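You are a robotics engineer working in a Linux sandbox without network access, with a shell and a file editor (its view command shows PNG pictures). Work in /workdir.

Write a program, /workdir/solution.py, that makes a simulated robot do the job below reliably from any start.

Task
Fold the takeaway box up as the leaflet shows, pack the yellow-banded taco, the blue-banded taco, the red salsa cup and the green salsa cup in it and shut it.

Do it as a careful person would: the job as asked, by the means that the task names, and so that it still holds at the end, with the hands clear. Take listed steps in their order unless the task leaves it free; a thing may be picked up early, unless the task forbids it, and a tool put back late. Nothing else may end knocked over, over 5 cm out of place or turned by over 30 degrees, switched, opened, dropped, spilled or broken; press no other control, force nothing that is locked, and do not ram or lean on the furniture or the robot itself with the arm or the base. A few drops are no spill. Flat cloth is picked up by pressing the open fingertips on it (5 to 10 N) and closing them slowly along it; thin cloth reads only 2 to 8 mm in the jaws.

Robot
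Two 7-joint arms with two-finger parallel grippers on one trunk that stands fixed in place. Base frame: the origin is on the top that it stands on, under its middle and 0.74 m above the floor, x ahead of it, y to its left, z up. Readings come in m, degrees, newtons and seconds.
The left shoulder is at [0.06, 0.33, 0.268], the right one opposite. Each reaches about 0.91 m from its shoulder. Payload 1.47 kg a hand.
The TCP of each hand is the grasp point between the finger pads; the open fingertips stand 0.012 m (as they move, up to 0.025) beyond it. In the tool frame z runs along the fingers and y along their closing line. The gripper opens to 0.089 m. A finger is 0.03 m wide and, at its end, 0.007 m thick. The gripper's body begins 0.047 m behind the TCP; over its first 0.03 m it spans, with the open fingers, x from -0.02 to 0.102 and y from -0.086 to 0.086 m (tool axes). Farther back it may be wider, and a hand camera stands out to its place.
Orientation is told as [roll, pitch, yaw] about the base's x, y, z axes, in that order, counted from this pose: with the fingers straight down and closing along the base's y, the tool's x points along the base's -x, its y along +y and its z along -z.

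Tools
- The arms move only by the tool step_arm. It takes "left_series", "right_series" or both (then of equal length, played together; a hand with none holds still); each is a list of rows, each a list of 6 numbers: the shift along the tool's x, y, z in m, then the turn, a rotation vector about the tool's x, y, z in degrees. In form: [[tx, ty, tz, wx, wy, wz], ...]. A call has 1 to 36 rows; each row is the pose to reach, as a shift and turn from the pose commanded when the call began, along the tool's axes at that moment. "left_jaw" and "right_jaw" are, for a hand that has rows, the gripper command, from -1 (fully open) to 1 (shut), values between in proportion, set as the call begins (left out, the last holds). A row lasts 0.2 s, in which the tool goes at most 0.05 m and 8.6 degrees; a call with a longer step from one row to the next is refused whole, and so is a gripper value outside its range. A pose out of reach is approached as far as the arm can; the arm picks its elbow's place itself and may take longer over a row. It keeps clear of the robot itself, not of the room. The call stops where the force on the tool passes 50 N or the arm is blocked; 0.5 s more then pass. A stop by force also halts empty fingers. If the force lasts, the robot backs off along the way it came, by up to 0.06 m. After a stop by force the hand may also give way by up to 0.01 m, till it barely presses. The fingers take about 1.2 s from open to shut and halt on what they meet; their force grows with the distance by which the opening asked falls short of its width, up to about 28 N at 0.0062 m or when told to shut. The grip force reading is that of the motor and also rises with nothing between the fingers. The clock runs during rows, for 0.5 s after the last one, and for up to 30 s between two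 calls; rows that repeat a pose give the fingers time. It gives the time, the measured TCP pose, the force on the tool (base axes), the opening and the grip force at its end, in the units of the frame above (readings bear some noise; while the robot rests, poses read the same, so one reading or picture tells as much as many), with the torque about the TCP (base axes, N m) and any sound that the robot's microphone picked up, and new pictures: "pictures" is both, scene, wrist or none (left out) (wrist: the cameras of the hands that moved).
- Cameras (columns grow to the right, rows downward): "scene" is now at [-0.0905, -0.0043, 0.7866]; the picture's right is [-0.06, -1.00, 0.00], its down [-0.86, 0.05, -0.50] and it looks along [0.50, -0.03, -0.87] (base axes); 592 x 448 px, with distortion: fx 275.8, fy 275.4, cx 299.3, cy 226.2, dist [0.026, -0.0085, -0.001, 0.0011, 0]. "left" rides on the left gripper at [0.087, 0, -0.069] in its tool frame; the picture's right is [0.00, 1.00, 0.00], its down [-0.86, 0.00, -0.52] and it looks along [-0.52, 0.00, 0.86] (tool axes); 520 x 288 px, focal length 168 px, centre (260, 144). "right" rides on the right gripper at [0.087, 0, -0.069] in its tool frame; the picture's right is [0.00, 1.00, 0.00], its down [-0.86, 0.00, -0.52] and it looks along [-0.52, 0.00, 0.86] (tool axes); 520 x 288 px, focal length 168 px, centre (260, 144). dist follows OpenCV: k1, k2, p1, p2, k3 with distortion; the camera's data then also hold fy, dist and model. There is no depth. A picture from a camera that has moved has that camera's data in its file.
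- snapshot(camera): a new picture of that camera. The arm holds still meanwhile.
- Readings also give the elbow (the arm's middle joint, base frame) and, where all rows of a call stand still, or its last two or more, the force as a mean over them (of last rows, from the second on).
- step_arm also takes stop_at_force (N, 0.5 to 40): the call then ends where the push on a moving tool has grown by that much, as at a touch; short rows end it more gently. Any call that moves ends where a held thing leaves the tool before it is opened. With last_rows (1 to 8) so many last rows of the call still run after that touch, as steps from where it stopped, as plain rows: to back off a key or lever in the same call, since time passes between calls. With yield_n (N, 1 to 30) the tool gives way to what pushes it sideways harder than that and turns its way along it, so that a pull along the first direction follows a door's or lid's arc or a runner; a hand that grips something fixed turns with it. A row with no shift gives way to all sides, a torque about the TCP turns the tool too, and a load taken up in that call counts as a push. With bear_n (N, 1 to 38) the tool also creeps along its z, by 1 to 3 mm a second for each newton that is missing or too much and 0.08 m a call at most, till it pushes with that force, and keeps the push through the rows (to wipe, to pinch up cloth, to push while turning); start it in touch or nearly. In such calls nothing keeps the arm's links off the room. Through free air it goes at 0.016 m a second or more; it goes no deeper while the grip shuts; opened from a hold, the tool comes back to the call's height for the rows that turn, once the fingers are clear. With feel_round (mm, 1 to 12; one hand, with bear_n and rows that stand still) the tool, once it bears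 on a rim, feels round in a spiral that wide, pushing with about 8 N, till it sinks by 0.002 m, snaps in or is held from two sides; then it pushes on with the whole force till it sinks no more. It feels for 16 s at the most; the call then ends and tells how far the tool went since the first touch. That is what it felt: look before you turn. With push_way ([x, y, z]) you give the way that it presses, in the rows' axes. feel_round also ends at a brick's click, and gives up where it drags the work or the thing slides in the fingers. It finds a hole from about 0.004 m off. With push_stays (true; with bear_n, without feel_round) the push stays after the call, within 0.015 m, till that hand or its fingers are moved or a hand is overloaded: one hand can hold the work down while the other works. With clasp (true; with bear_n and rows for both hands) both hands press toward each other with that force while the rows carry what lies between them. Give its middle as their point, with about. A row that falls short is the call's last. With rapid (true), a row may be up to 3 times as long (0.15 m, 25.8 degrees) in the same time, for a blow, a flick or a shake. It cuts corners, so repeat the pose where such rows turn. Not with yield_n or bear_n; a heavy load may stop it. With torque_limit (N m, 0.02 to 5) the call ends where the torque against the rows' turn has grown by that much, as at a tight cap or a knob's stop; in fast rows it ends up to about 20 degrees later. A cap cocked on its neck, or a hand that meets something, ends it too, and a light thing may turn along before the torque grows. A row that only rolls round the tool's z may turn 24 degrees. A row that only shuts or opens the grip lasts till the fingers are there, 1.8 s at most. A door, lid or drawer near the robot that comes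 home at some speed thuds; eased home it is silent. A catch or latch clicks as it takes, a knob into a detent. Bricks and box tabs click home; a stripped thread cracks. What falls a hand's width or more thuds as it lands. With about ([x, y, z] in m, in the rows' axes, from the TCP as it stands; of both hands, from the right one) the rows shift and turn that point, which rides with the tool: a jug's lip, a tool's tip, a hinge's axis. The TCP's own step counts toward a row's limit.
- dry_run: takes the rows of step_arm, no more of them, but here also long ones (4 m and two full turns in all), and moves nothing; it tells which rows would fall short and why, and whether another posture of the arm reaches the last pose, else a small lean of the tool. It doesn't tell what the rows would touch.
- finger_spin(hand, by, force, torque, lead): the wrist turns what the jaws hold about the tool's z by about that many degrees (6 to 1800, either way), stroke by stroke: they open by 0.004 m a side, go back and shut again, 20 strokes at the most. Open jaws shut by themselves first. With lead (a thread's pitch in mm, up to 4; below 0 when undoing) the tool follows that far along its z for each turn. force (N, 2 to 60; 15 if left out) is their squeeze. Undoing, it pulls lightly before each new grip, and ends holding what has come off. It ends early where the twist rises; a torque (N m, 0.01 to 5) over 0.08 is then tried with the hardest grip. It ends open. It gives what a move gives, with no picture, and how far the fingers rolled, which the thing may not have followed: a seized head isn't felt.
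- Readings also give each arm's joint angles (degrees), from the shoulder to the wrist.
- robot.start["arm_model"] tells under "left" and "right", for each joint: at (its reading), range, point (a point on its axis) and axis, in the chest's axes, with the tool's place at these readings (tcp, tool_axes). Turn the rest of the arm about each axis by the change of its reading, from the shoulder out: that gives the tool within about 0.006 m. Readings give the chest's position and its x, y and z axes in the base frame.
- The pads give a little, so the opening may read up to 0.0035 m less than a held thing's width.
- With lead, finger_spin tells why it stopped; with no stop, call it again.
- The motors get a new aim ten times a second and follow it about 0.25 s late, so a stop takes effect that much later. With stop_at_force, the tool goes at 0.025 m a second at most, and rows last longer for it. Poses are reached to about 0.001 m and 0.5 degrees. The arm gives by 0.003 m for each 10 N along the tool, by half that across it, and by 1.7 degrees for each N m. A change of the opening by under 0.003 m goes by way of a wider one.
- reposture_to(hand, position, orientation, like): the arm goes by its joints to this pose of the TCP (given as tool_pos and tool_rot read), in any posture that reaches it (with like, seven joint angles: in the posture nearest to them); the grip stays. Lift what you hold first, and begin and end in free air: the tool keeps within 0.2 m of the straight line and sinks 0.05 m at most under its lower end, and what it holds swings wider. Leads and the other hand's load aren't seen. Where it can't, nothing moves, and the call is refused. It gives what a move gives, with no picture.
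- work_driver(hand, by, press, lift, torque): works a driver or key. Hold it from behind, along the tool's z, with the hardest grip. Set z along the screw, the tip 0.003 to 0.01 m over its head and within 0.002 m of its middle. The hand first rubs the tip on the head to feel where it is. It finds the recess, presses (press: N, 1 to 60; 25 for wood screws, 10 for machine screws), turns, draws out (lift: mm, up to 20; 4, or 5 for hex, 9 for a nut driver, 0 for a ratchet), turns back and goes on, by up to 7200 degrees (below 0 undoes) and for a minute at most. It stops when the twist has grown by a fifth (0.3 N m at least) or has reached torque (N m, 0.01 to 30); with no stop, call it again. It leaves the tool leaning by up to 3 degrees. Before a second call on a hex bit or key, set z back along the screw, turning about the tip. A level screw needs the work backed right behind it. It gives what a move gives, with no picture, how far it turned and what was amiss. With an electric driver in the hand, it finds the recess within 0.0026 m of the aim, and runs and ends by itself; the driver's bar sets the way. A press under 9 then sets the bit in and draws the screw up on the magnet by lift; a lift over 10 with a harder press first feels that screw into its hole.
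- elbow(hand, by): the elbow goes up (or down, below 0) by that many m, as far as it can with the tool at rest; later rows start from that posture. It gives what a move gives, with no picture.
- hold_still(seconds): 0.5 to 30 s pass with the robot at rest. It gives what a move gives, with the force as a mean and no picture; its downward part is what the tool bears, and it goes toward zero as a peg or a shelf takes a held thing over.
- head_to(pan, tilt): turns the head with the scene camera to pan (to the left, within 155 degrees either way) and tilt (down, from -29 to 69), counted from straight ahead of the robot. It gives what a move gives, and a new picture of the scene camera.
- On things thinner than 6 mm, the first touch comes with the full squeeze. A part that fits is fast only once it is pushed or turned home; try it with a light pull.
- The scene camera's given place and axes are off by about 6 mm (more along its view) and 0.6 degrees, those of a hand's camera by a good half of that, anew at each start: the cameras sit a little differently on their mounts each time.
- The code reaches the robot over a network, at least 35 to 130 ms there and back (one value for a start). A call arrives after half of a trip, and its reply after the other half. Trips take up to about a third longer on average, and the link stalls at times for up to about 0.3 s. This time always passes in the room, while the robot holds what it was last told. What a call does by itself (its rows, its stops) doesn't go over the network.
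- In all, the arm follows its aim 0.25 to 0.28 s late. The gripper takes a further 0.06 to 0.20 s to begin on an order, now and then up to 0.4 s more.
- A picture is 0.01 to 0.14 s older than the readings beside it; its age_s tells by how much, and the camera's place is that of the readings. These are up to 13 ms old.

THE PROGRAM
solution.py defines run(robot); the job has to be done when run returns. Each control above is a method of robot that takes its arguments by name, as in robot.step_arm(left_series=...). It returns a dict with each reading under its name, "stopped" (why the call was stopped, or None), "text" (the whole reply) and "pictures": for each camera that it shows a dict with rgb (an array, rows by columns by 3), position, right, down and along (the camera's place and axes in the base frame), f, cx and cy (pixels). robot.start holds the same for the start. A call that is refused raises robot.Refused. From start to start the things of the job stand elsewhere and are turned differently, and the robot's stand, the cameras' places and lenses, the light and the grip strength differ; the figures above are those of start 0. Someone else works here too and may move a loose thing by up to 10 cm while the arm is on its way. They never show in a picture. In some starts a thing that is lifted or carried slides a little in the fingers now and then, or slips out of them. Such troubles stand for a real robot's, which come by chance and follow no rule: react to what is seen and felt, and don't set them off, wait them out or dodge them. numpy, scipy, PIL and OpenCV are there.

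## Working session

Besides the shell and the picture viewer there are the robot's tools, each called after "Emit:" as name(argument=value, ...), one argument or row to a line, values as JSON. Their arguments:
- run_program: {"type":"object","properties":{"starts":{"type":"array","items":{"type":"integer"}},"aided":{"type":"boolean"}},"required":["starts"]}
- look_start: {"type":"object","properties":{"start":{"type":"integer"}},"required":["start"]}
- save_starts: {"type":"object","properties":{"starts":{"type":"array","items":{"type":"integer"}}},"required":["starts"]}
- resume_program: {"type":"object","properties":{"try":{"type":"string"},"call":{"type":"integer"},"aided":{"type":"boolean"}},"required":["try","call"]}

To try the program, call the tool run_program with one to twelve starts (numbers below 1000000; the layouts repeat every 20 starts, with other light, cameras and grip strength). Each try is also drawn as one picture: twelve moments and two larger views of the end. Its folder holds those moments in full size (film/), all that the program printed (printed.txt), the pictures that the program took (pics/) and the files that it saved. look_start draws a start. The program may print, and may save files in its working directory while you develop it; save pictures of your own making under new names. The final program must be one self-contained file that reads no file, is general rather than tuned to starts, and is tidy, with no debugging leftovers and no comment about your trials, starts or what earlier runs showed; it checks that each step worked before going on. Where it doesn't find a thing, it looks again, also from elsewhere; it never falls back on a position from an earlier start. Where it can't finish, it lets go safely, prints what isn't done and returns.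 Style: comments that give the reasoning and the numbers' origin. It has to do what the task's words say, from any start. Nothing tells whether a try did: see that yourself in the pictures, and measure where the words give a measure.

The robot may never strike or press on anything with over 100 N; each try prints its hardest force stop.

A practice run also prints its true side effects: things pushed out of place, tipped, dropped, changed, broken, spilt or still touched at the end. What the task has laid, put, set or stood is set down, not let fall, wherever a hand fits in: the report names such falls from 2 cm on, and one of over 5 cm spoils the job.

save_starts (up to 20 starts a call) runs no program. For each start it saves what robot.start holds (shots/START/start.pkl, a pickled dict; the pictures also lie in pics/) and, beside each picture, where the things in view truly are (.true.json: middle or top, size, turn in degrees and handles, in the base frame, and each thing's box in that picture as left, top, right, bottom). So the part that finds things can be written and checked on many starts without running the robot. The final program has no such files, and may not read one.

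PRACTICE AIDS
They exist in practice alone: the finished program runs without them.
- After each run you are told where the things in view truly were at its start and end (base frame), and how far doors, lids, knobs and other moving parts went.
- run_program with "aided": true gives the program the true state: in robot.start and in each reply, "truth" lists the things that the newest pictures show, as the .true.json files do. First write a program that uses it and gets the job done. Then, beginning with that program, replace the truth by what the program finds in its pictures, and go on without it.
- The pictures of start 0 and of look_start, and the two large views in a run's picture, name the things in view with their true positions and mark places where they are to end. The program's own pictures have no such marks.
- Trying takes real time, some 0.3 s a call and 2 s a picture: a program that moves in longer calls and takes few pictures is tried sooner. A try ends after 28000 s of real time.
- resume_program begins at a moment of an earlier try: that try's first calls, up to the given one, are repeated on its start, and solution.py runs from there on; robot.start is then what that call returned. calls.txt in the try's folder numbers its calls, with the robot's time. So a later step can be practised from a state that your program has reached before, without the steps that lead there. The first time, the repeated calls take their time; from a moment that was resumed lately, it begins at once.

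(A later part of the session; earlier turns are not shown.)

```bash
cd /workdir && cat dev/base.py dev/card.py
```

```text
import numpy as np, cv2, math, pickle, json, re
from scipy.spatial.transform import Rotation as Rot
R0 = np.diag([-1., 1., -1.])
HANDS=('left','right'); SIDE={'left':1,'right':-1}; OTHER={'left':'right','right':'left'}
MOCK=globals().get('MOCK',False)
_log=open('log.txt','w')
def log(*a):
    print(*[np.round(x,4).tolist() if isinstance(x,np.ndarray) else (round(x,4) if isinstance(x,float) else x) for x in a],file=_log,flush=True)
def rpy2R(r): return Rot.from_euler('xyz', r, degrees=True).as_matrix() @ R0
def R2rpy(R): return Rot.from_matrix(R @ R0).as_euler('xyz', degrees=True)
def rot(ax,deg): return Rot.from_euler(ax,deg,degrees=True).as_matrix()
def unit(v):
    v = np.asarray(v, float); return v / np.linalg.norm(v)
def cs(a): return np.array([math.cos(math.radians(a)),math.sin(math.radians(a))])
def reach(w): return math.sqrt(.055**2-(w/2-.009)**2)-.030
def jaw_of(w): return float(np.clip(1-2*w/.089,-1,1))
def axes(p): return Rot.from_rotvec([-p[5],p[4],0],degrees=True).as_matrix()@rpy2R([0,0,p[3]])
def W(h,w): return {h[0]+'w':w}
class Bot:
    def __init__(s, robot):
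        s.r = robot; s.last = robot.start; s.ang={}; s.clicks=0; s.food={}
        if MOCK: robot.bot=s
        s.cmd = {h: s.pose(h) for h in HANDS}
        s.O=np.zeros(3); s.a=0.; s.th={}; s.unsure={h:True for h in HANDS}; s.note(robot.start)
    B=property(lambda s:rot('z',s.a))
    def meas(s, h): return np.array(s.last[h + '_tool_pos']), rpy2R(s.last[h + '_tool_rot'])
    def pose(s,h):
        p,R=s.meas(h); up=-R[:,2]; n=np.hypot(*up[:2]); lean=up[:2]/max(n,1e-9)*math.degrees(math.atan2(n,up[2]))
        F=axes([0,0,0,0,*lean]).T@R; yaw=-math.degrees(math.atan2(F[1,0],F[0,0]))
        az=math.degrees(math.atan2(p[1]-SIDE[h]*.33,p[0]-.06)); guess=az+SIDE[h]*(180+s.last[h+'_joint angles'][6])
        return np.r_[p,guess+(yaw-guess+180)%360-180,lean]
    def force(s,h): return s.B.T@np.array(s.last.get(h+'_mean force',s.last[h+'_force']))
    def tip(s,h):
        p,R=s.meas(h); return s.B.T@(p+R[:,2]*reach(s.last[h+'_width'])-s.O)
    def P(s,tip,yaw,lx=0,ly=0,w=0.,off=(0,0,0)):
        p=np.r_[0,0,0,yaw+s.a,s.B[:2,:2]@[lx,ly]]
        p[:3]=s.O+s.B@np.array(tip,float)-axes(p)@(np.array([0,0,reach(w)])+off); return p
    def settle(s,h):
        if s.unsure[h]:
            F=np.array(s.last[h+'_force']); p=s.pose(h); R=axes(p); free=np.linalg.norm(F)<2
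            if not free: p[:3]-=R@(R.T@F*[.0004,.0004,.0003])
            s.cmd[h]=p; s.unsure[h]=not free
    def move(s, left=None, right=None, lw=None, rw=None, v=0.045, w=8, hold=0, **kw):
        paths={h:p for h,p in (('left',left),('right',right)) if p is not None}
        for h in paths: s.settle(h)
        paths={h:[s.cmd[h]]+(p if isinstance(p,list) else [p]) for h,p in paths.items()}
        m=max(len(p) for p in paths.values())
        for p in paths.values(): p+= [p[-1]]*(m-len(p))
        dense={h:[] for h in paths}
        for i in range(1,m):
            n=1
            for p in paths.values():
                d=p[i]-p[i-1]; n=max(n,math.ceil(np.linalg.norm(d[:3])/v-1e-6),math.ceil(np.linalg.norm(d[3:])/w-1e-6))
            for h,p in paths.items(): dense[h]+=[p[i-1]+(p[i]-p[i-1])*k/n for k in range(1,n+1)]
        for d in dense.values(): d+=[d[-1]]*hold
        N=len(next(iter(dense.values()))); pics=kw.pop('pictures',None); laden=kw.pop('laden',False)
        for i in range(0,N,36):
            a=dict(kw); before=dict(s.cmd)
            for h,d in dense.items():
                p0=s.cmd[h]; Ra=axes(p0)
                a[h+'_series']=[list(Ra.T@(p-p0)[:3])+list(Rot.from_matrix(Ra.T@axes(p)).as_rotvec(degrees=True)) for p in d[i:i+36]]
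                ww=lw if h=='left' else rw
                if ww is not None: a[h+'_jaw']=jaw_of(ww)
            if pics and i+36>=N: a['pictures']=pics
            s.last=s.r.step_arm(**a); s.clicks+=s.last['text'].count('click')
            for h,d in dense.items(): s.cmd[h]=d[i:i+36][-1]
            extra=[l for l in s.last['text'].split('\n') if l and not l.startswith(('t:','left_','right_','chest','head','left joints','right joints','stops so far'))]
            if extra: log('   !!',extra)
            cut=s.last['stopped'] or 'out of reach' in s.last['text']
            if cut or 'bear_n' in kw or 'yield_n' in kw:
                for h in (HANDS if s.last['stopped'] else dense): s.cmd[h]=s.pose(h); s.unsure[h]=True
            if cut and not laden and 'left the tool' in str(s.last['stopped']):
                row=i+int(re.search(r'row (\d+)',s.last['text']).group(1))-1
                for h in HANDS: s.unsure[h]=False
                return s.move(**{h:dense[h][min(row,N-1):] if h in dense else [before[h]] for h in HANDS},lw=lw,rw=rw,pictures=pics,**kw)
            if cut: break
        s.note(s.last)
        return s.last
    def note(s,r):
        for t in r.get('truth') or []:
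            s.th[t['name'].replace('takeaway box ','')]=t
            if t['name'].endswith(('taco','cup')) and not MOCK: s.food[t['name']]=np.r_[t['centre'][:2],t['yaw']]
    def repo(s, h, p):
        az=math.degrees(math.atan2(p[1]-SIDE[h]*.33,p[0]-.06))
        like=[-SIDE[h]*az,-10,0,130,0,60,SIDE[h]*(p[3]-az)-180]
        s.last = s.r.reposture_to(hand=h, position=list(map(float,p[:3])), orientation=list(map(float,R2rpy(axes(p)))), like=list(map(float,like))); s.cmd[h] = p; s.unsure[h]=False
        return s.last
    def frame(s):
        if MOCK and s.O.any(): return
        t=s.th['takeaway box']; s.O=np.array([t['centre'][0],t['centre'][1],0.]); a=t['yaw']-90
        pv=[np.array(s.th[n]['pivot']) for n in ('right outer wall','left outer wall') if n in s.th]
        if len(pv)==2:
            d=pv[0]-pv[1]; e=math.degrees(math.atan2(-d[0],d[1]))
            if abs(e-a)<.7: a=e
        s.a=a; log('frame',s.O,a)
    def angles(s,r=None):
        r=r or s.last
        def ab(n):
            n=n.split()[2:]; sd={'right':'+','left':'-'}.get(n[0],'')
            return ''.join(w[0] for w in n[bool(sd):]).upper()+sd
        o=[f"{ab(t['name'])}={t['now']:.0f}" for t in sorted(r.get('truth') or [],key=lambda t:t['name']) if 'now' in t and abs(t['now'])>.5]
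        bx=[(*t['centre'],t['yaw'],t['tilt']) for t in r.get('truth') or [] if t['name']=='takeaway box']
        return ' '.join(o)+f' box={bx}'.replace(' ','')
    def st(s,tag,*hs):
        log(tag,f"t{s.last['t']}",*[f"{h[0].upper()}{np.round(s.tip(h)*1000,1).tolist()} F{np.round(s.force(h),1).tolist()} w{s.last[h+'_width']*1000:.0f} e{s.last.get(h+'_elbow',[0,0,0])[2]*100:.0f}".replace(', ',',') for h in hs], s.angles().replace('box',' box') if s.last.get('pictures') else '')
class Kin:
    def __init__(s, start, h):
        m=start['arm_model'][h]; C=np.array(start['chest axes']).T; c=np.array(start['chest position'])
        s.at=np.radians(m['at']); s.lo,s.hi=np.radians(m['range']).T
        s.pt=np.array(m['point'])@C.T+c; s.ax=np.array([unit(C@a) for a in m['axis']])
        s.tcp=C@m['tcp']+c; s.Rt=Rot.from_matrix(C@np.array(m['tool_axes']).T).as_matrix()
    def fk(s,q):
        R=np.eye(3); t=np.zeros(3); pts=[]; axs=[]
        steps=Rot.from_rotvec(s.ax*(q-s.at)[:,None]).as_matrix()
        for p,a,S in zip(s.pt,s.ax,steps):
            pts.append(R@p+t); axs.append(R@a); t=t+R@(p-S@p); R=R@S
        return R@s.tcp+t,R@s.Rt,np.array(pts),np.array(axs)
    def track(s,q,pose,pull=None,n=60):
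        q=q.copy()
        for i in range(n):
            p,R,pts,axs=s.fk(q)
            e=np.r_[pose[0]-p,.3*Rot.from_matrix(pose[1]@R.T).as_rotvec()]
            J=np.vstack([np.cross(axs,p-pts).T,.3*axs.T]); Ji=J.T@np.linalg.inv(J@J.T+1e-5*np.eye(6))
            d=Ji@e
            if pull is not None: d=d+.5*(np.eye(7)-Ji@J)@(pull-q)*np.array([1,1,1,1,1,1,1])
            m=np.abs(d).max(); q+=d*min(1,.2/max(m,1e-9))
            if m<1e-4: break
        return q
def _both(half): return half+[(x,-y) for x,y in half[::-1]]
# name: (parent, point on crease, direction away from the parent, outline); all in mm on the flat blank
BLANK={'base':(None,None,None,_both([(64,98.3),(-64,98.3)])),
 'front':('base',(64,0),(1,0),_both([(64,95),(121.3,95)])),
 'back':('base',(-64,0),(-1,0),_both([(-64,95),(-122.5,95)])),
 'lid':('back',(-122.5,0),(-1,0),_both([(-122.5,86.5),(-245.5,86.5)])),
 'tuck':('lid',(-245.5,0),(-1,0),_both([(-245.5,84),(-279,84),(-292,79),(-297,66)]))}
for _s,_n in ((1,'+'),(-1,'-')):
    _m=lambda pts:[(x,y*_s) for x,y in pts]
    BLANK['outer'+_n]=('base',(0,98.3*_s),(0,_s),_m([(64,98.3),(64,156.3),(-64,156.3),(-64,98.3)]))
    BLANK['top'+_n]=('outer'+_n,(0,156.3*_s),(0,_s),_m([(61.5,156.3),(61.5,163.2),(-61.5,163.2),(-61.5,156.3)]))
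    BLANK['inner'+_n]=('top'+_n,(0,163.2*_s),(0,_s),_m([(61.5,163.2),(58,218.5),(-58,218.5),(-61.5,163.2)]))
    BLANK['fear'+_n]=('front',(0,95*_s),(0,_s),_m([(67,95),(69,152),(104,152),(118,128),(121,95)]))
    BLANK['bear'+_n]=('back',(0,95*_s),(0,_s),_m([(-67,95),(-69,152),(-104,152),(-118,128),(-121,95)]))
    BLANK['wing'+_n]=('lid',(0,86.5*_s),(0,_s),_m([(-126,86.5),(-136,108),(-160,126),(-185,135),(-221,135),(-239,86.5)]))
def card_frames(ang):
    T={}
    for n,(par,pt,d,_) in BLANK.items():
        if par is None: T[n]=(np.eye(3),np.array([0,0,.0015])); continue
        R=Rot.from_rotvec(np.array([d[1],-d[0],0])*ang.get(n,0),degrees=True).as_matrix(); p=np.r_[pt,0]/1000
        Rp,tp=T[par]; T[n]=(Rp@R,tp+Rp@(p-R@p))
    return T
```

```bash
cd /workdir && cat dev/plan.py dev/steps.py
```

```text
from scipy.spatial import cKDTree
def _fill(outline,step=8.):
    o=np.array(outline,np.float32); g=np.stack(np.meshgrid(*[np.arange(o[:,i].min(),o[:,i].max(),step) for i in (0,1)]),-1).reshape(-1,2)
    rim=[np.linspace(a,c,int(np.linalg.norm(a-c)/step)+2) for a,c in zip(o,np.roll(o,1,0))]
    g=np.vstack([g[[cv2.pointPolygonTest(o,(float(x),float(y)),False)>0 for x,y in g]]]+rim)
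    return np.c_[g,np.zeros(len(g))]/1000
DOTS={n:_fill(v[3]) for n,v in BLANK.items()}
def all_axes(P):
    lean=Rot.from_rotvec(np.c_[-P[:,5],P[:,4],0*P[:,0]],degrees=True)
    return (lean*Rot.from_rotvec(np.outer(P[:,3],[0,0,1]),degrees=True)).as_matrix()@R0
def hand_balls(w):
    t=reach(w); o=[]
    for s in (1,-1): o+=[(0,s*(w/2+.003),t-.012,.015),(0,s*(w/2+.006),t-.04,.016),(0,s*(w/2+.025),-.055,.02),(0,s*.028,-.065,.03)]
    o+=[(0,0,-.11,.05),(-.035,0,-.10,.028),(.092,0,-.086,.026),(.055,0,-.11,.02),(0,0,-.18,.04),(0,0,-.25,.055)]
    return np.array(o)
def balls(h,P,w,load=()):
    B=np.vstack([hand_balls(w)]+list(load)); C=P[:,None,:3]+np.einsum('nij,mj->nmi',all_axes(P),B[:,:3])
    wrist=C[:,13]; root=np.c_[np.tile(shoulder(h),(len(P),1)),np.maximum(wrist[:,2],.27)+.05]
    d=root-wrist; arm=wrist[:,None]+d[:,None]/np.linalg.norm(d,axis=1)[:,None,None]*np.array([.07,.14])[:,None]
    return np.concatenate([C,arm],1),np.r_[B[:,3],.055,.05]
def to_rod(C,a,c):
    a=np.array(a,float); d=np.array(c)-a; t=np.clip((C-a)@d/(d@d),0,1); return np.linalg.norm(C-a-t[...,None]*d,axis=-1)
class Room:
    def __init__(s,b,h,w,load=(),skip=None):
        T=card_frames(b.ang); s.h,s.w,s.load,s.floor=h,w,load,-.01; k=OTHER[h]
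        s.card=cKDTree(np.vstack([p@T[n][0].T+T[n][1] for n,p in DOTS.items()])@b.B.T+b.O)
        C,r=balls(k,b.cmd[k][None],b.last[k+'_width']); things=[np.c_[C[0],r]]
        for n,f in b.food.items():
            if n!=skip: things+=[np.r_[f[:2]+d*cs(f[2]),.013,.024] for d in ((-.032,0,.032) if 'taco' in n else (0,))]
        s.things=np.vstack(things)
    def gaps(s,P):
        C,r=balls(s.h,P,s.w,s.load); wrist=C[:,13]
        d=np.minimum(s.card.query(C,distance_upper_bound=.1)[0],(np.linalg.norm(C[:,:,None]-s.things[:,:3],axis=-1)-s.things[:,3]).min(-1))
        d=np.minimum(d,np.minimum(to_rod(C,(0,0,0),(-.03,0,.8))-.03,to_rod(C,(.045,0,0),(.045,0,.08))-.03))
        d=np.minimum(d,C[...,2]-s.floor)
        for k in HANDS: d[:,:-2]=np.minimum(d[:,:-2],to_rod(C[:,:-2],(*shoulder(k),0),(*shoulder(k),.3))-.072)
        v=wrist-np.r_[shoulder(s.h),.268]; far=np.linalg.norm(v,axis=1)
        roll=np.abs(P[:,3]-np.degrees(np.arctan2(v[:,1],v[:,0]))-180*SIDE[s.h])
        return np.minimum.reduce([(d-r).min(1),far-.215,.66-far,(175-roll)*.002])
def turn_lean(P,sign):
    P=np.array(P,float); a=np.radians(P[...,3])*sign; x,y=P[...,4].copy(),P[...,5].copy()
    P[...,4],P[...,5]=np.cos(a)*x-np.sin(a)*y,np.sin(a)*x+np.cos(a)*y; return P
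def route(room,p,q,laden=False,margin=.022):
    ends=turn_lean([p,q],-1); f=np.linspace(0,1,11)[1:,None]; scale=np.array([1,1,1,.001,.002,.002])
    def paths(V):
        K=np.concatenate([np.broadcast_to(ends[0],(len(V),1,6)),V,np.broadcast_to(ends[1],(len(V),1,6))],1)
        return K,turn_lean((K[:,:-1,None]+np.diff(K,axis=1)[:,:,None]*f).reshape(len(V),-1,6),1)
    def cost(V):
        K,P=paths(V); g=room.gaps(P.reshape(-1,6)).reshape(len(V),-1); legs=np.linalg.norm(np.diff(K,axis=1)*scale,axis=2)
        along=np.repeat(legs,len(f),1)/len(f)+.003
        return (along*(1+(np.maximum(0,margin-g)/.004)**2+laden*15*P[...,2])).sum(1),g
    best=ends[0]+(ends[1]-ends[0])*np.array([[1],[2]])/3; c,g=cost(best[None]); low,gap=c[0],g[0]
    if gap.min()<margin:
        rng=np.random.default_rng(0); mean=best; spread=np.tile([.08,.08,.06,45,*[12*(not laden)]*2],(2,1))
        for i in range(16):
            V=mean+spread*rng.standard_normal((80,2,6)); c,g=cost(V); top=np.argsort(c)[:10]
            mean=V[top].mean(0); spread=.5*spread+.5*V[top].std(0)
            if c[top[0]]<low: best,low,gap=V[top[0]],c[top[0]],g[top[0]]
    K,P=paths(best[None]); n=[max(1,int(abs(d)/15)+1) for d in np.diff(K[0,:,3])]
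    return list(turn_lean(np.vstack([np.linspace(K[0,i],K[0,i+1],m+1)[1:] for i,m in enumerate(n)]),1)),gap.min()
def travel(b,h,q,w=None,load=(),skip=None,**kw):
    b.settle(h); path,gap=route(Room(b,h,max(w or 0,b.last[h+'_width']),load,skip),b.cmd[h],q,len(load)>0)
    if gap<.01: log('tight route',h,gap)
    return b.move(**{h:path},**({} if w is None else W(h,w)),laden=len(load)>0,**kw)
class GiveUp(Exception): pass
def need(ok,why):
    if not ok and not MOCK: raise GiveUp(why)
def N(h): return '+' if h=='left' else '-'
def shoulder(h): return np.array([.06,.33*SIDE[h]])
def lifted(p,dz): return p+[0,0,dz,0,0,0]
def watch_pose(b,h):
    s=SIDE[h]; p=np.array([0,0,0,225*s,15.5,15.5*s]); p[:3]=[max(b.O[0],.29)+.06,b.O[1]+.15*s,.18]-axes(p)[:,2]*reach(.089); return p
def to_watch(b,*order):
    for h in order or HANDS:
        if np.abs((b.cmd[h]-watch_pose(b,h))*[1,1,1,.002,.002,.002]).max()>.02: travel(b,h,watch_pose(b,h))
def review(b,*order,**expect):
    b.ang.update(expect); to_watch(b,*order); b.move(**{h:b.cmd[h] for h in HANDS},lw=.089,rw=.089,hold=4); look(b)
def bear(b,k,want):
    for i in range(5):
        e=b.force(k)-want
        if np.abs(e).max()<2.5 or MOCK: break
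        d=e*.00042
        if b.force(k)[2]<5: d[:2]=0
        p=b.cmd[k].copy(); p[:3]+=b.B@np.clip(d,-.006,.006); b.move(**{k:p},hold=2)
    b.st(f'bear{i}',k)
def press(b,h,seconds=12):
    b.move(**{h:b.cmd[h]},pictures=PICS); b.st('press',h); b.last=b.r.hold_still(seconds=seconds)
def hold(b,k,p,N=20):
    d=unit([.06-p[0],.33*SIDE[k]-p[1]])*.00015*N
    b.move(**{k:lifted(p,.005)},hold=1); b.move(**{k:p+[*d,-N*.00033,0,0,0]},v=.005,hold=1); b.st('hold',k)
    need(b.meas(k)[0][2]<p[2]+.005,'holder did not get down')
    bear(b,k,(0,0,N))
def unhold(b,k,then):
    p=b.pose(k); b.move(**{k:[p,lifted(p,.004)]},v=.006); b.move(**{k:[lifted(p,.05)]+then})
LEAD=np.array([-.015,0,0])
def pick_worker(b):
    def room(h):
        s=SIDE[h]; w=b.P([.08,.03*s,0],0)[:2]; k=b.P([-.03,.03*s,0],0)[:2]
        def d(p,a,c): t=np.clip((p-a)@(c-a)/((c-a)@(c-a)),0,1); return np.linalg.norm(p-a-t*(c-a))
        return min(d(k,np.array([.06,.33*s]),w),d(w,np.array([.06,-.33*s]),k))
    return max(HANDS,key=room)
def front_wall(b):
    h=pick_worker(b); s=SIDE[h]; k=OTHER[h]; Y=.03*s; go=lambda p,**kw:b.move(**{h:p},**kw)
    Q=lambda x,z,lx=0:b.P([x,Y,z],180*s,lx,off=LEAD)
    H=lambda z:b.P([-.035,Y,z],0,-14,0,.089,off=(.015,0,0))
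    travel(b,h,Q(.16,.06),w=0); travel(b,k,H(.05),w=.089)
    b.move(**{k:H(.007)},hold=1); b.move(**{k:H(.003-30*.0003)},v=.005,hold=1); b.st('hold',k)
    def edge(a,pre,below):
        c,s=cs(a); return (.064+.0573*c+.0015*s-pre,.0015+.0573*s-.0015*c-below)
    go([Q(.13,.03),Q(.128,.006)],hold=1); go(Q(.128,.0005),v=.003,hold=1); b.st('down',h)
    go(Q(.1213-.009,.0005),v=.004,hold=1); b.st('push',k,h)
    go([Q(*edge(a,.009,-.0005)) for a in range(4,25,4)],hold=1,pictures=PICS); b.st('stroke1',k,h)
    go([Q(.13,.024),Q(.13,.006)],v=.01,hold=1,pictures=PICS); b.st('rel',h)
    go(Q(.128,.0005),v=.003,hold=1)
    go(Q(.1213-.006,.0005),v=.004,hold=1); b.st('push',k,h)
    go([Q(*edge(a,.006,.003)) for a in range(8,41,4)],hold=1,pictures=PICS); b.st('stroke2',k,h)
    go([Q(*edge(a,np.interp(a,[40,80],[.006,.003]),np.interp(a,[40,80],[.003,.010])),np.interp(a,[40,100],[0,21])) for a in range(48,89,8)],hold=1)
    def face(a,r=.047):
        c,s=cs(a); return (.064+r*c+.0015*s,.0015+r*s-.0015*c,np.interp(a,[40,100],[0,21]))
    go([Q(*face(a)) for a in range(96,161,8)],hold=2)
    press(b,h)
    go([Q(*face(a)) for a in range(150,69,-20)]+[Q(.12,.09)])
    unhold(b,k,[]); b.ang.update({'front':90,'fear+':-30,'fear-':-30}); review(b,h,k)
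def work_place(b):
    x=max(b.edge-.028,.335 if b.ang.get('back',0)<60 else 0)
    def cost(y):
        dots=cKDTree(np.vstack(list(DOTS.values()))[:,:2]+[x,y])
        gaps=[dots.query(f[:2]+d*cs(f[2]))[0]-.022 for n,f in b.food.items() for d in ((-.032,0,.032) if 'taco' in n else (0,))]
        return abs(y)*.2+max([0]+[.03-g for g in gaps])
    return x,min(np.linspace(-.08,.08,17),key=cost)
def carry(b,x,y):
    h='left' if b.O[1]+y>0 else 'right'; s=SIDE[h]; go=lambda p,**kw:b.move(**{h:p},**kw)
    c,sn=cs(b.ang['front']); lean=min(90-b.ang['front'],6)
    G=lambda z:b.P([.0645+z*math.tan(math.radians(lean)),.03*s,z],270*s,lean)
    travel(b,h,G(.09),w=.04); go(G(.03),hold=1); go(G(.03),**W(h,0),hold=4); b.st('pinch',h)
    O0=b.O.copy(); a0=b.a; path=[]
    for f in np.linspace(0,1,9)[1:]:
        b.O=O0+(np.array([x,y,0])-O0)*f; b.a=a0*(1-f); path.append(G(.03))
    go(path,v=.015,hold=1); b.st('moved',h)
    go(G(.03),**W(h,.04),hold=3); go(G(.10)); review(b,h,OTHER[h])
def crease_back(b):
    h='left' if b.O[1]>-.005 else 'right'; s=SIDE[h]; k=OTHER[h]; go=lambda p,**kw:b.move(**{h:p},**kw)
    def G(a,z=.025):
        c,sn=cs(a); lean=.42*a; cl,sl=cs(lean)
        return b.P([-.064+.1285*c-z*sl,.045*s,.128*sn+z*cl],270*s,-lean,0)
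    H=lambda z:b.P([-.1,-.05*s,z+.004],-270*s,0,-16*s)
    travel(b,h,G(0,.09),w=.04); go(G(0),hold=1); go(G(0),**W(h,0),hold=4); b.st('pinch',h)
    travel(b,k,H(.04),w=0); hold(b,k,H(.003),16)
    go([G(a) for a in range(6,61,6)],hold=12,pictures=PICS); b.st('lift',k,h)
    go([G(a) for a in range(50,19,-10)],hold=1)
    unhold(b,k,[b.P([-.06,-.2*s,.16],-265*s)])
    go([G(a) for a in (12,6,0)],hold=1)
    go(G(0),**W(h,.04),hold=3); go(G(0,.1)); b.ang['back']=21; review(b,h,k)
def side_pose(b,s,u,z,lean,x=.06,lx=15,w=0.): return b.P([x,(.0983-u)*s,z],180*s,lx,lean*s,w,off=(0,-s*w/2,0))
def wait_pose(b,h): return side_pose(b,SIDE[h],-.15,.08,35)
def crease_top(b,h):
    s=SIDE[h]; k=OTHER[h]; go=lambda p,**kw:b.move(**{h:p},**kw); x=min(b.edge-b.O[0]-.031,-.003)
    H=lambda z,y=.112:b.P([x,y*s,z],-180*s,0,-30*s,off=(0,s*.0045,0))
    travel(b,h,wait_pose(b,h),w=0); travel(b,k,H(.04),w=0); hold(b,k,H(.003),18)
    def arc(f):
        c,sn=cs(f); return side_pose(b,s,-.0615-.044*c-.005*sn,.0015+.044*sn-.005*c,50,.058)
    go([side_pose(b,s,-.15,-.02,50,.058),side_pose(b,s,-.105,-.02,50,.058)],v=.025,hold=1); b.st('under',k,h)
    go([arc(f) for f in range(-10,116,8)],hold=12,pictures=PICS); b.st('creased',k,h)
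    go([arc(f) for f in range(100,39,-15)]+[side_pose(b,s,-.14,.03,50),wait_pose(b,h)])
    unhold(b,k,[]); b.ang['top'+N(h)]=50; review(b,k,h)
def back_wall(b):
    h='right' if b.O[1]>-.005 else 'left'; s=SIDE[h]; k=OTHER[h]; go=lambda p,**kw:b.move(**{h:p},**kw)
    def Q(x,z,y=.116,lx=0): return b.P([x,y*s,z],265*s,lx,-s*np.interp(x,[-.2,-.15],[4,0]),off=(0,s*.0045,0))
    H=lambda r:b.P([-.02,-s*(.1563+r*cs(62)[0]),.0015+r*cs(62)[1]],-180*s,0,-28*s)
    travel(b,k,H(.09),w=.04); travel(b,h,Q(-.255,.07),w=0)
    b.move(**{k:H(.028)},hold=1); b.move(**{k:H(.028)},**W(k,0),hold=4); b.move(**{k:lifted(H(.028),-.002)},hold=1); b.st('pinch',k)
    def face(a,r):
        c,sn=cs(a); return np.array((-.064-r*c-.0015*sn,.0015+r*sn-.0015*c))
    go([Q(-.25,.03)]+[Q(*(face(a,.17)-[.0095,.025])) for a in range(18,91,6)],hold=1,pictures=PICS); b.st('edge',h)
    go([Q(*face(a,r),lx=l) for a,r,l in ((90,.14,0),(98,.14,-4),(106,.14,-8),(114,.135,-12),(122,.125,-15),(128,.11,-15))],hold=1)
    go([Q(*face(a,r),y,l) for a,r,y,l in ((128,.10,.06,-15),(130,.085,.04,-15),(132,.07,.04,-15),(134,.057,.04,-12),(138,.047,.04,-8),(146,.047,.04,-4),(154,.047,.04,0),(158,.047,.04,0))],hold=2)
    press(b,h)
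    go([Q(*face(a,r),.04,l) for a,r,l in ((140,.05,-5),(130,.07,-12),(120,.11,-15),(105,.16,-15))]+[Q(-.11,.2,.06,-10),Q(-.11,.2,.2),Q(0,.15,.24)])
    b.move(**{k:b.cmd[k]},**W(k,.04),hold=3); b.move(**{k:H(.10)}); b.ang.update({'back':88,'bear+':-14,'bear-':-14}); review(b,k,h)
def base_pose(b,k,z): return b.P([-.011,.047*SIDE[k],z+.0036],270*SIDE[k],13,14*SIDE[k])
def take_base(b,k):
    travel(b,k,base_pose(b,k,.10)+[.02,0,0,0,0,0],w=0); b.move(**{k:base_pose(b,k,.03)}); hold(b,k,base_pose(b,k,.003))
def leave_base(b,k): unhold(b,k,[base_pose(b,k,.11)+[.02,0,0,0,0,0]])
def fold_ear(b,h,f):
    s=SIDE[h]; go=lambda p,**kw:b.move(**{h:p},**kw); name=('fear' if f>0 else 'bear')+N(h); top=158 if f>0 else 155
    def at(a,d=.037,z=.031):
        ca,sa=cs(a); p=[f*(.064-d*sa+.006*ca),s*(.095+d*ca+.006*sa),z]
        if f>0: return b.P(p,270*s,0,8*s,off=LEAD)
        return b.P(p,np.interp(a,[70,130],[270,215])*s,np.interp(a,[-40,25,70,130],[12,12,28,24]),np.interp(a,[35,80,120],[30,10,0])*s,off=LEAD)
    a0=min(b.ang[name],0)-32
    if f>0: travel(b,h,at(a0,.07,.08),w=0); go(at(a0,.07))
    else: travel(b,h,at(a0+15,.095,.06),w=0); go(at(a0+5,.08))
    go([at(a0+10,.045)]+[at(a) for a in np.linspace(a0+25,top,15)],hold=2,pictures=PICS); b.st('ear',h)
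    go([at(a) for a in np.linspace(top,75,5)]+[at(65,.045,.035),at(65,.06,.09)]); b.ang[name]=78; b.ang['front' if f>0 else 'back']=82
def ears(b,h):
    k=OTHER[h]; take_base(b,k)
    for f,n in ((-1,'bear'),(1,'fear')):
        if b.ang[n+N(h)]<65: fold_ear(b,h,f)
    leave_base(b,k); review(b,h,k)
def fold_side(b,h):
    s=SIDE[h]; k=OTHER[h]; go=lambda p,**kw:b.move(**{h:p},**kw); b.clicks=0
    Q=lambda u,z,lean,w=0.:side_pose(b,s,u,z,lean,.008,9,w)
    def arc(a):
        c,sn=cs(a); return side_pose(b,s,-.048*c-.005*sn,.0015+.048*sn-.005*c,np.interp(a,[20,80],[55,46]),.058)
    travel(b,h,wait_pose(b,h),w=0); take_base(b,k)
    go([side_pose(b,s,-.14,-.018,55,.058),side_pose(b,s,-.052,-.018,55,.058)],v=.025,hold=1)
    go([arc(a) for a in range(-6,91,8)],hold=8,pictures=PICS); b.st('up',k,h)
    w=.046
    go([arc(a) for a in (70,50)]+[Q(-.07,.035,46)],hold=1)
    go([Q(-.085,.038,46,w)],**W(h,w),hold=2)
    go([Q(-.002,.038,46,w)],v=.015,hold=1)
    go([Q(-.002,.036,30,w),Q(-.002,.033,15,w),Q(-.002,.031,0,w)],w=4,hold=1,pictures=PICS); b.st('down',k,h)
    for w,z in ((.033,.024),(.02,.02)): go([Q(-.002,z,0,w)],**W(h,w),hold=3)
    go([Q(-.0015,.02,0,.01)],**W(h,0),hold=6,pictures=PICS); b.st('pinch',k,h)
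    go([Q(-.0015,.02,0,.01)],**W(h,.03),hold=3); go([Q(-.0015,.085,0,.01)])
    T=lambda z:b.P([-.008,.0935*s,z],180*s,9,0)
    go(T(.072),**W(h,0),hold=3); go(T(.056),v=.003,hold=2,pictures=PICS); b.st('press',k,h)
    go([T(.10)]); log('clicks',b.clicks); b.locked[h]=b.clicks>=2 or MOCK
    leave_base(b,k); n=N(h); b.ang.update({'outer'+n:90,'top'+n:85,'inner'+n:95,'fear'+n:90,'bear'+n:90,'front':85,'back':85}); review(b,h,k)
```

```bash
cd /workdir && cat dev/food.py dev/lid.py dev/eyes_truth.py dev/main.py
```

```text
FOOD={'yellow-banded taco':(-.004,-.040),'blue-banded taco':(-.004,.013),'red salsa cup':(-.029,.042),'green salsa cup':(.021,.042)}
def azimuth(h,p):
    d=p[:2]-shoulder(h); return math.degrees(math.atan2(d[1],d[0]))
def grasp_pose(h,xy,z,cam,beta,gamma,w):
    az=azimuth(h,np.array(xy)); mid=az+180*SIDE[h]; yaw=mid+(cam+180-mid+180)%360-180
    p=np.r_[0,0,0,yaw,beta*cs(cam)+gamma*cs(cam+90)]; p[:3]=np.r_[xy,z]-axes(p)[:,2]*reach(w); return p
def in_reach(b,h,path):
    p0=b.cmd[h]; Ra=axes(p0)
    rows=[list(Ra.T@(p-p0)[:3])+list(Rot.from_matrix(Ra.T@axes(p)).as_rotvec(degrees=True)) for p in path]
    if MOCK: return True
    r=b.r.dry_run(**{h+'_series':rows}); ok='fall short' not in r['text']
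    if not ok: log('  dry',r['text'][:130])
    return ok
def grasps(b,h,name,z,w):
    f=b.food[name]; taco='taco' in name; out=[]
    for cam in (f[2],f[2]+180) if taco else range(0,360,15):
        for beta in (12,20,28):
            for gamma in ((0,-8,8,-15,15) if taco else (0,)):
                out.append((cam,beta,gamma,grasp_pose(h,f[:2],z,cam,beta,gamma,w)))
    room=Room(b,h,w+.024,skip=name); P=np.array([o[3] for o in out]); room.floor=-.1
    gap=np.minimum(room.gaps(P),room.gaps(P+[0,0,.09,0,0,0]))
    cost=[beta+2*abs(gamma)+2000*max(0,.03-g)+.05*abs(p[3]-180*SIDE[h]) for (cam,beta,gamma,p),g in zip(out,gap)]
    return [(cost[i],*out[i]) for i in np.argsort(cost)]
def fetch(b,name):
    h='left' if b.food[name][1]>0 else 'right'; x,y=FOOD[name]
    s=SIDE[h]; go=lambda p,**kw:b.move(**{h:p},**kw); taco='taco' in name
    w=.039 if taco else .045; z=.009 if taco else .016
    travel(b,OTHER[h],rest_pose(b,OTHER[h]))
    for tries in range(4):
        for cost,cam,beta,gamma,p in grasps(b,h,name,z,w)[:8]:
            zz=z+.02*math.sin(math.radians(abs(gamma))); p=lifted(p,zz-z)
            path,gap=route(Room(b,h,w+.024),b.cmd[h],lifted(p,.09))
            if in_reach(b,h,path+[p]): break
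        log('grasp',name,cost,cam,beta,gamma,gap); was=b.food[name].copy()
        go(path,**W(h,w+.024),hold=1); look_food(b,h,name)
        if np.linalg.norm(b.food[name][:2]-was[:2])<.012 and (not taco or abs((b.food[name][2]-was[2]+90)%180-90)<12): break
    if taco: cam+=(b.food[name][2]-cam+90)%180-90
    p=grasp_pose(h,b.food[name][:2],zz,cam,beta,gamma,w)
    go([lifted(p,.05),p],v=.03,hold=1); ask=w-.0005
    for i in range(10):
        go(p,**W(h,ask),hold=3); F=b.last[h+'_grasp_force']; log('ask',ask,b.last[h+'_width'],F)
        if F>(4.5 if taco else 9) or MOCK: break
        ask-=.001 if taco else .0015
    go(lifted(p,.035),v=.02,hold=3,laden=True,pictures=PICS); b.st('lift',h)
    dz=zz+.003; c=axes(p).T@(np.r_[b.food[name][:2],.014]-p[:3])
    load=[np.r_[c+d*axes(p).T@np.r_[cs(cam),0],.02] for d in ((-.035,0,.035) if taco else (0,))]
    D=lambda up:b.P([x,y,dz+up],180*s,beta,gamma,w)
    travel(b,h,D(.08),load=load,skip=name,v=.03,hold=1,pictures=PICS); b.st('over',h); log(b.last[h+'_grasp_force'])
    go(D(.001),v=.015,hold=1,laden=True); b.st('down',h)
    go(D(.001),**W(h,w+.007),hold=3)
    go([D(.11)],v=.03); b.food[name]=np.r_[b.P([x,y,0],0)[:2],b.a]; review(b,h,OTHER[h]); show_food(b)
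def show_food(b): log([(n[:3],np.round(b.B.T@(b.th[n]['centre']-b.O)*1000).tolist(),b.th[n]['yaw'],b.th[n]['tilt']) for n in b.food])
def push_tacos(b,h):
    s=SIDE[h]; go=lambda p,**kw:b.move(**{h:p},**kw)
    Q=lambda y,z:b.P([-.004,y,z],180*s,12,0)
    travel(b,OTHER[h],rest_pose(b,OTHER[h]))
    travel(b,h,Q(.053,.10),w=0); go(Q(.053,.012),v=.03); go(Q(.0135,.012),v=.008,hold=1); b.st('push',h)
    go([Q(.02,.012),Q(.02,.11)],v=.03); review(b,h,OTHER[h]); show_food(b)
def rest_pose(b,h): return watch_pose(b,h)+[0,.08*SIDE[h],0,0,0,0]
def pose_of(p,R,near):
    up=-R[:,2]; n=np.hypot(*up[:2]); lean=up[:2]/max(n,1e-9)*math.degrees(math.atan2(n,up[2]))
    F=axes([0,0,0,0,*lean]).T@R; yaw=-math.degrees(math.atan2(F[1,0],F[0,0]))
    return np.r_[p,near+(yaw-near+180)%360-180,lean]
def tuck_pose(b,k,T,L=0,out=0.,phi=35,y=.015):
    s=SIDE[k]; R,t=card_frames(dict(b.ang,lid=L,tuck=T))['tuck']; c,sn=cs(phi)
    z=np.array([c,-s*sn,0]); x=np.array([sn,s*c,0]); A=b.B@R@np.c_[x,np.cross(z,x),z]
    tip=b.O+b.B@(R@np.array([-.2455-.016,s*y,0])+t)
    return pose_of(tip-A[:,2]*(reach(0)+out),A,270*s+b.a)
def take_tuck(b,k):
    travel(b,k,tuck_pose(b,k,0,out=.07),w=.04); b.move(**{k:tuck_pose(b,k,0)},hold=1); b.move(**{k:tuck_pose(b,k,0)},**W(k,0),hold=4); b.st('pinch',k)
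def leave_tuck(b,k,T=0):
    b.move(**{k:b.cmd[k]},**W(k,.04),hold=3); b.move(**{k:tuck_pose(b,k,T,out=.07)})
def fold_wing(b,h,top=168,seconds=10):
    s=SIDE[h]; k=OTHER[h]; go=lambda p,**kw:b.move(**{h:p},**kw); R,t=card_frames(dict(b.ang,lid=0))['lid']
    def at(a,u=.038,r=.08):
        c,sn=cs(a); p=R@np.array([-.1225-r,s*(.0865+u*c+.0015*sn),u*sn-.0015*c])+t
        p+=[np.interp(a,[75,105],[-.008,.008]),.015*s,0]
        return b.P(p,270*s,np.interp(a,[0,60,120,160],[-3,0,24,32]),s*np.interp(a,[0,90,160],[8,16,10]))
    take_tuck(b,k); travel(b,h,lifted(at(-30,.045),.07),w=0)
    go([at(-30,.04)]+[at(a,np.interp(a,[0,40],[.033,.038])) for a in np.linspace(-12,top,23)],hold=2)
    press(b,h,seconds=seconds)
    go([at(a) for a in np.linspace(top,70,8)]+[at(62,.06),lifted(at(62,.07),.03)]); b.ang['wing'+N(h)]=95
    leave_tuck(b,k); review(b,h,k)
def crease_tuck(b,k='left',top=102):
    go=lambda p,**kw:b.move(**{k:p},**kw)
    travel(b,OTHER[k],rest_pose(b,OTHER[k])); take_tuck(b,k)
    go([lifted(tuck_pose(b,k,T),-.003) for T in np.linspace(0,top,15)],hold=2)
    press(b,k,seconds=6)
    go([tuck_pose(b,k,T) for T in np.linspace(top,55,7)],hold=1); leave_tuck(b,k,55); b.ang['tuck']=55; review(b,k,OTHER[k])
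def shut(b,h='left'):
    s=SIDE[h]; k=OTHER[h]; w=.062; bias=np.zeros(6); T0=b.ang['tuck']-5; e0=180-b.ang['back']-b.ang['lid']
    def go(path,**kw):
        b.move(**{h:[p+bias for p in path]},pictures=PICS,hold=2,**kw); bias[:2]+=np.clip(path[-1]-b.pose(h),-.003,.003)[:2]; b.st('shut',h,k)
    def H(e): return np.array([-.064,.0015])+.0585*cs(np.interp(e,[82,92],[89,180-b.ang['back']]))
    def F(c,lean,ly=0): return b.P([c[0],.012*s,c[1]],270*s,lean,ly*s,w,off=(0,s*w/2,0))
    def C(e,T,d=.035): return H(e)+.123*cs(e)+d*cs(e-T)+.0015*cs(e-T+90)
    def at(e,T): return F(C(e,T,np.interp(e,[55,80],[.035,.030])),np.interp(e,[18,27,32,38,45,55,70,95],[20,11,6,2,0,0,-6,-10]),np.interp(e,[25,50],[3,8]))
    S=lambda x,z,y=.012:b.P([x,-y*s,z],0,-13,-8*s,.05,off=(-.015,0,0))
    travel(b,k,rest_pose(b,k)); travel(b,h,lifted(at(e0,T0),.04),w=w)
    go([at(e0,T0)]+[at(e,T) for e,T in ((92,66),(88,74),(80,77),(70,79),(62,80),(55,81)) if e<e0],v=.01)
    b.ang.update(back=91,lid=34,tuck=81)
    travel(b,k,S(-.08,.035,.02),w=.05)
    b.move(**{k:S(-.066,.028)},hold=1); b.move(**{k:b.cmd[k]+(b.cmd[k]-b.pose(k))*[1,1,0,0,0,0]},hold=1); b.st('stop',k)
    b.ang.update(lid=70)
    go([at(50,86),at(45,91)],v=.012)
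    go([at(38,100),at(32,105)],v=.012)
    go([at(27,107),at(22,107),at(18,106)],v=.006)
    c=C(18,106)
    go([F(c+[.002,.002],10),F(c+[.006,.002],3)],w=2.5)
    go([F(c+[.014,.001],0),F([c[0]+.02,.061],0)],v=.003)
    go([F([c[0]+.02,.056],0)],v=.002)
    press(b,h,seconds=15)
    b.move(**{h:[F(c+[.02,.02],0),F(c+[.03,.08],10,10)]},v=.01); b.move(**{k:[S(-.08,.035),S(-.08,.09,.03)]})
    b.ang.update(lid=90,tuck=90); review(b,h,k)
PICS='both'
NAMES={'front wall':'front','back wall':'back','lid':'lid','tuck flap':'tuck'}
for _s,_n in (('right ','+'),('left ','-')): NAMES.update({_s+k:v+_n for k,v in {'front ear':'fear','back ear':'bear','outer wall':'outer','wall top':'top','inner wall':'inner','lid wing':'wing'}.items()})
EDGES={(277,38):.402,(256,61):.391,(255,-86):.403,(226,87):.403,(273,63):.402,(250,51):.398,(182,-67):.356,(276,55):.396,(259,98):.394,(252,30):.411,(244,46):.411,(169,-104):.355,(235,66):.377,(248,20):.404,(243,103):.394,(200,-49):.374,(250,114):.402,(251,46):.406,(251,105):.400,(209,-59):.407}
LOOKS=[]
def record(b,kind):
    LOOKS.append(dict(kind=kind,t=b.last['t'],O=b.O.copy(),a=b.a,ang=dict(b.ang),food=dict(b.food),truth=b.last.get('truth'),cmd=dict(b.cmd),meas={h:(b.meas(h),b.last[h+'_width']) for h in HANDS},pics={c:{k:v for k,v in p.items() if k!='rgb'} for c,p in b.last['pictures'].items()}))
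    if not MOCK: pickle.dump(LOOKS,open('looks.pkl','wb'))
def look(b,kind='box'):
    b.move(**{h:b.cmd[h] for h in HANDS},pictures='both'); record(b,kind); b.st('look')
    if MOCK and b.O.any(): return
    b.frame()
    for t in b.last.get('truth') or []:
        if 'now' in t: b.ang[NAMES[t['name'].replace('takeaway box ','')]]=t['now']
    for n,t in b.th.items():
        if n in FOOD: b.food[n]=np.r_[t['centre'][:2],t['yaw']]
def look_food(b,h,name):
    b.move(**{h:b.cmd[h]},pictures='both'); record(b,name)
def survey(b):
    b.ang={n:0 for n in BLANK}; b.O=np.array([.25,0,0]); b.move(**{h:b.cmd[h] for h in HANDS})
    order=sorted(HANDS,key=lambda h:SIDE[h]*b.cmd[h][1])
    for h in order: travel(b,h,np.array([.40,.28*SIDE[h],.26,180*SIDE[h],0,0]))
    if not MOCK: b.last=b.r.head_to(pan=0,tilt=62)
    b.O=np.zeros(3); look(b,'survey')
    b.edge=EDGES[min(EDGES,key=lambda k:np.linalg.norm(np.array(k)/1000-b.O[:2]))]-.005
    b.move(**{h:np.array([.31,b.O[1]/2+.15*SIDE[h],.17,270*SIDE[h],0,15*SIDE[h]]) for h in HANDS}); look(b,'survey')
    review(b)
def until(b,what,done,step,tries=3):
    for i in range(tries):
        if done(): return
        log('====',what,i); step()
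    need(done(),what)
def at_edge(b):
    x,y=work_place(b)
    until(b,'carry',lambda:abs(b.O[0]-x)<.007 and abs(b.O[1]-y)<.02 and abs(b.a)<4,lambda:carry(b,x,y))
def fold_box(b):
    A=b.ang
    until(b,'front wall',lambda:A['front']>72,lambda:front_wall(b))
    until(b,'back crease',lambda:A['back']>14,lambda:(at_edge(b),crease_back(b)))
    for h in ('right','left'): until(b,'wall top',lambda:A['top'+N(h)]>35,lambda:(at_edge(b),crease_top(b,h)))
    until(b,'back wall',lambda:A['back']>76,lambda:back_wall(b))
    for h in ('left','right'): until(b,'ears',lambda:min(A['fear'+N(h)],A['bear'+N(h)])>65,lambda:(at_edge(b),ears(b,h)))
    for h in ('right','left'): until(b,'side',lambda:b.locked[h],lambda:(at_edge(b),fold_side(b,h)),1)
def pack(b):
    x=min(b.O[0],max(b.edge-.06,.315)); y=b.O[1]
    until(b,'carry',lambda:abs(b.O[0]-x)<.01 and abs(b.a)<4,lambda:carry(b,x,y))
    for name in FOOD:
        until(b,name,lambda:np.abs((b.B.T@(np.r_[b.food[name][:2],0]-b.O))[:2]/[.06,.085]).max()<1,lambda:fetch(b,name))
        if name=='blue-banded taco': push_tacos(b,'right')
def close(b):
    A=b.ang
    for h in HANDS: until(b,'wing',lambda:A['wing'+N(h)]>87,lambda:fold_wing(b,h))
    until(b,'tuck',lambda:A['tuck']>40,lambda:crease_tuck(b))
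    until(b,'shut',lambda:A['lid']+A['back']>175,lambda:shut(b),1)
def run(robot):
    b=Bot(robot); b.locked={h:False for h in HANDS}
    try: survey(b); fold_box(b); pack(b); close(b); log('DONE')
    except GiveUp as e: log('GIVE UP',e); print('gave up',e)
```

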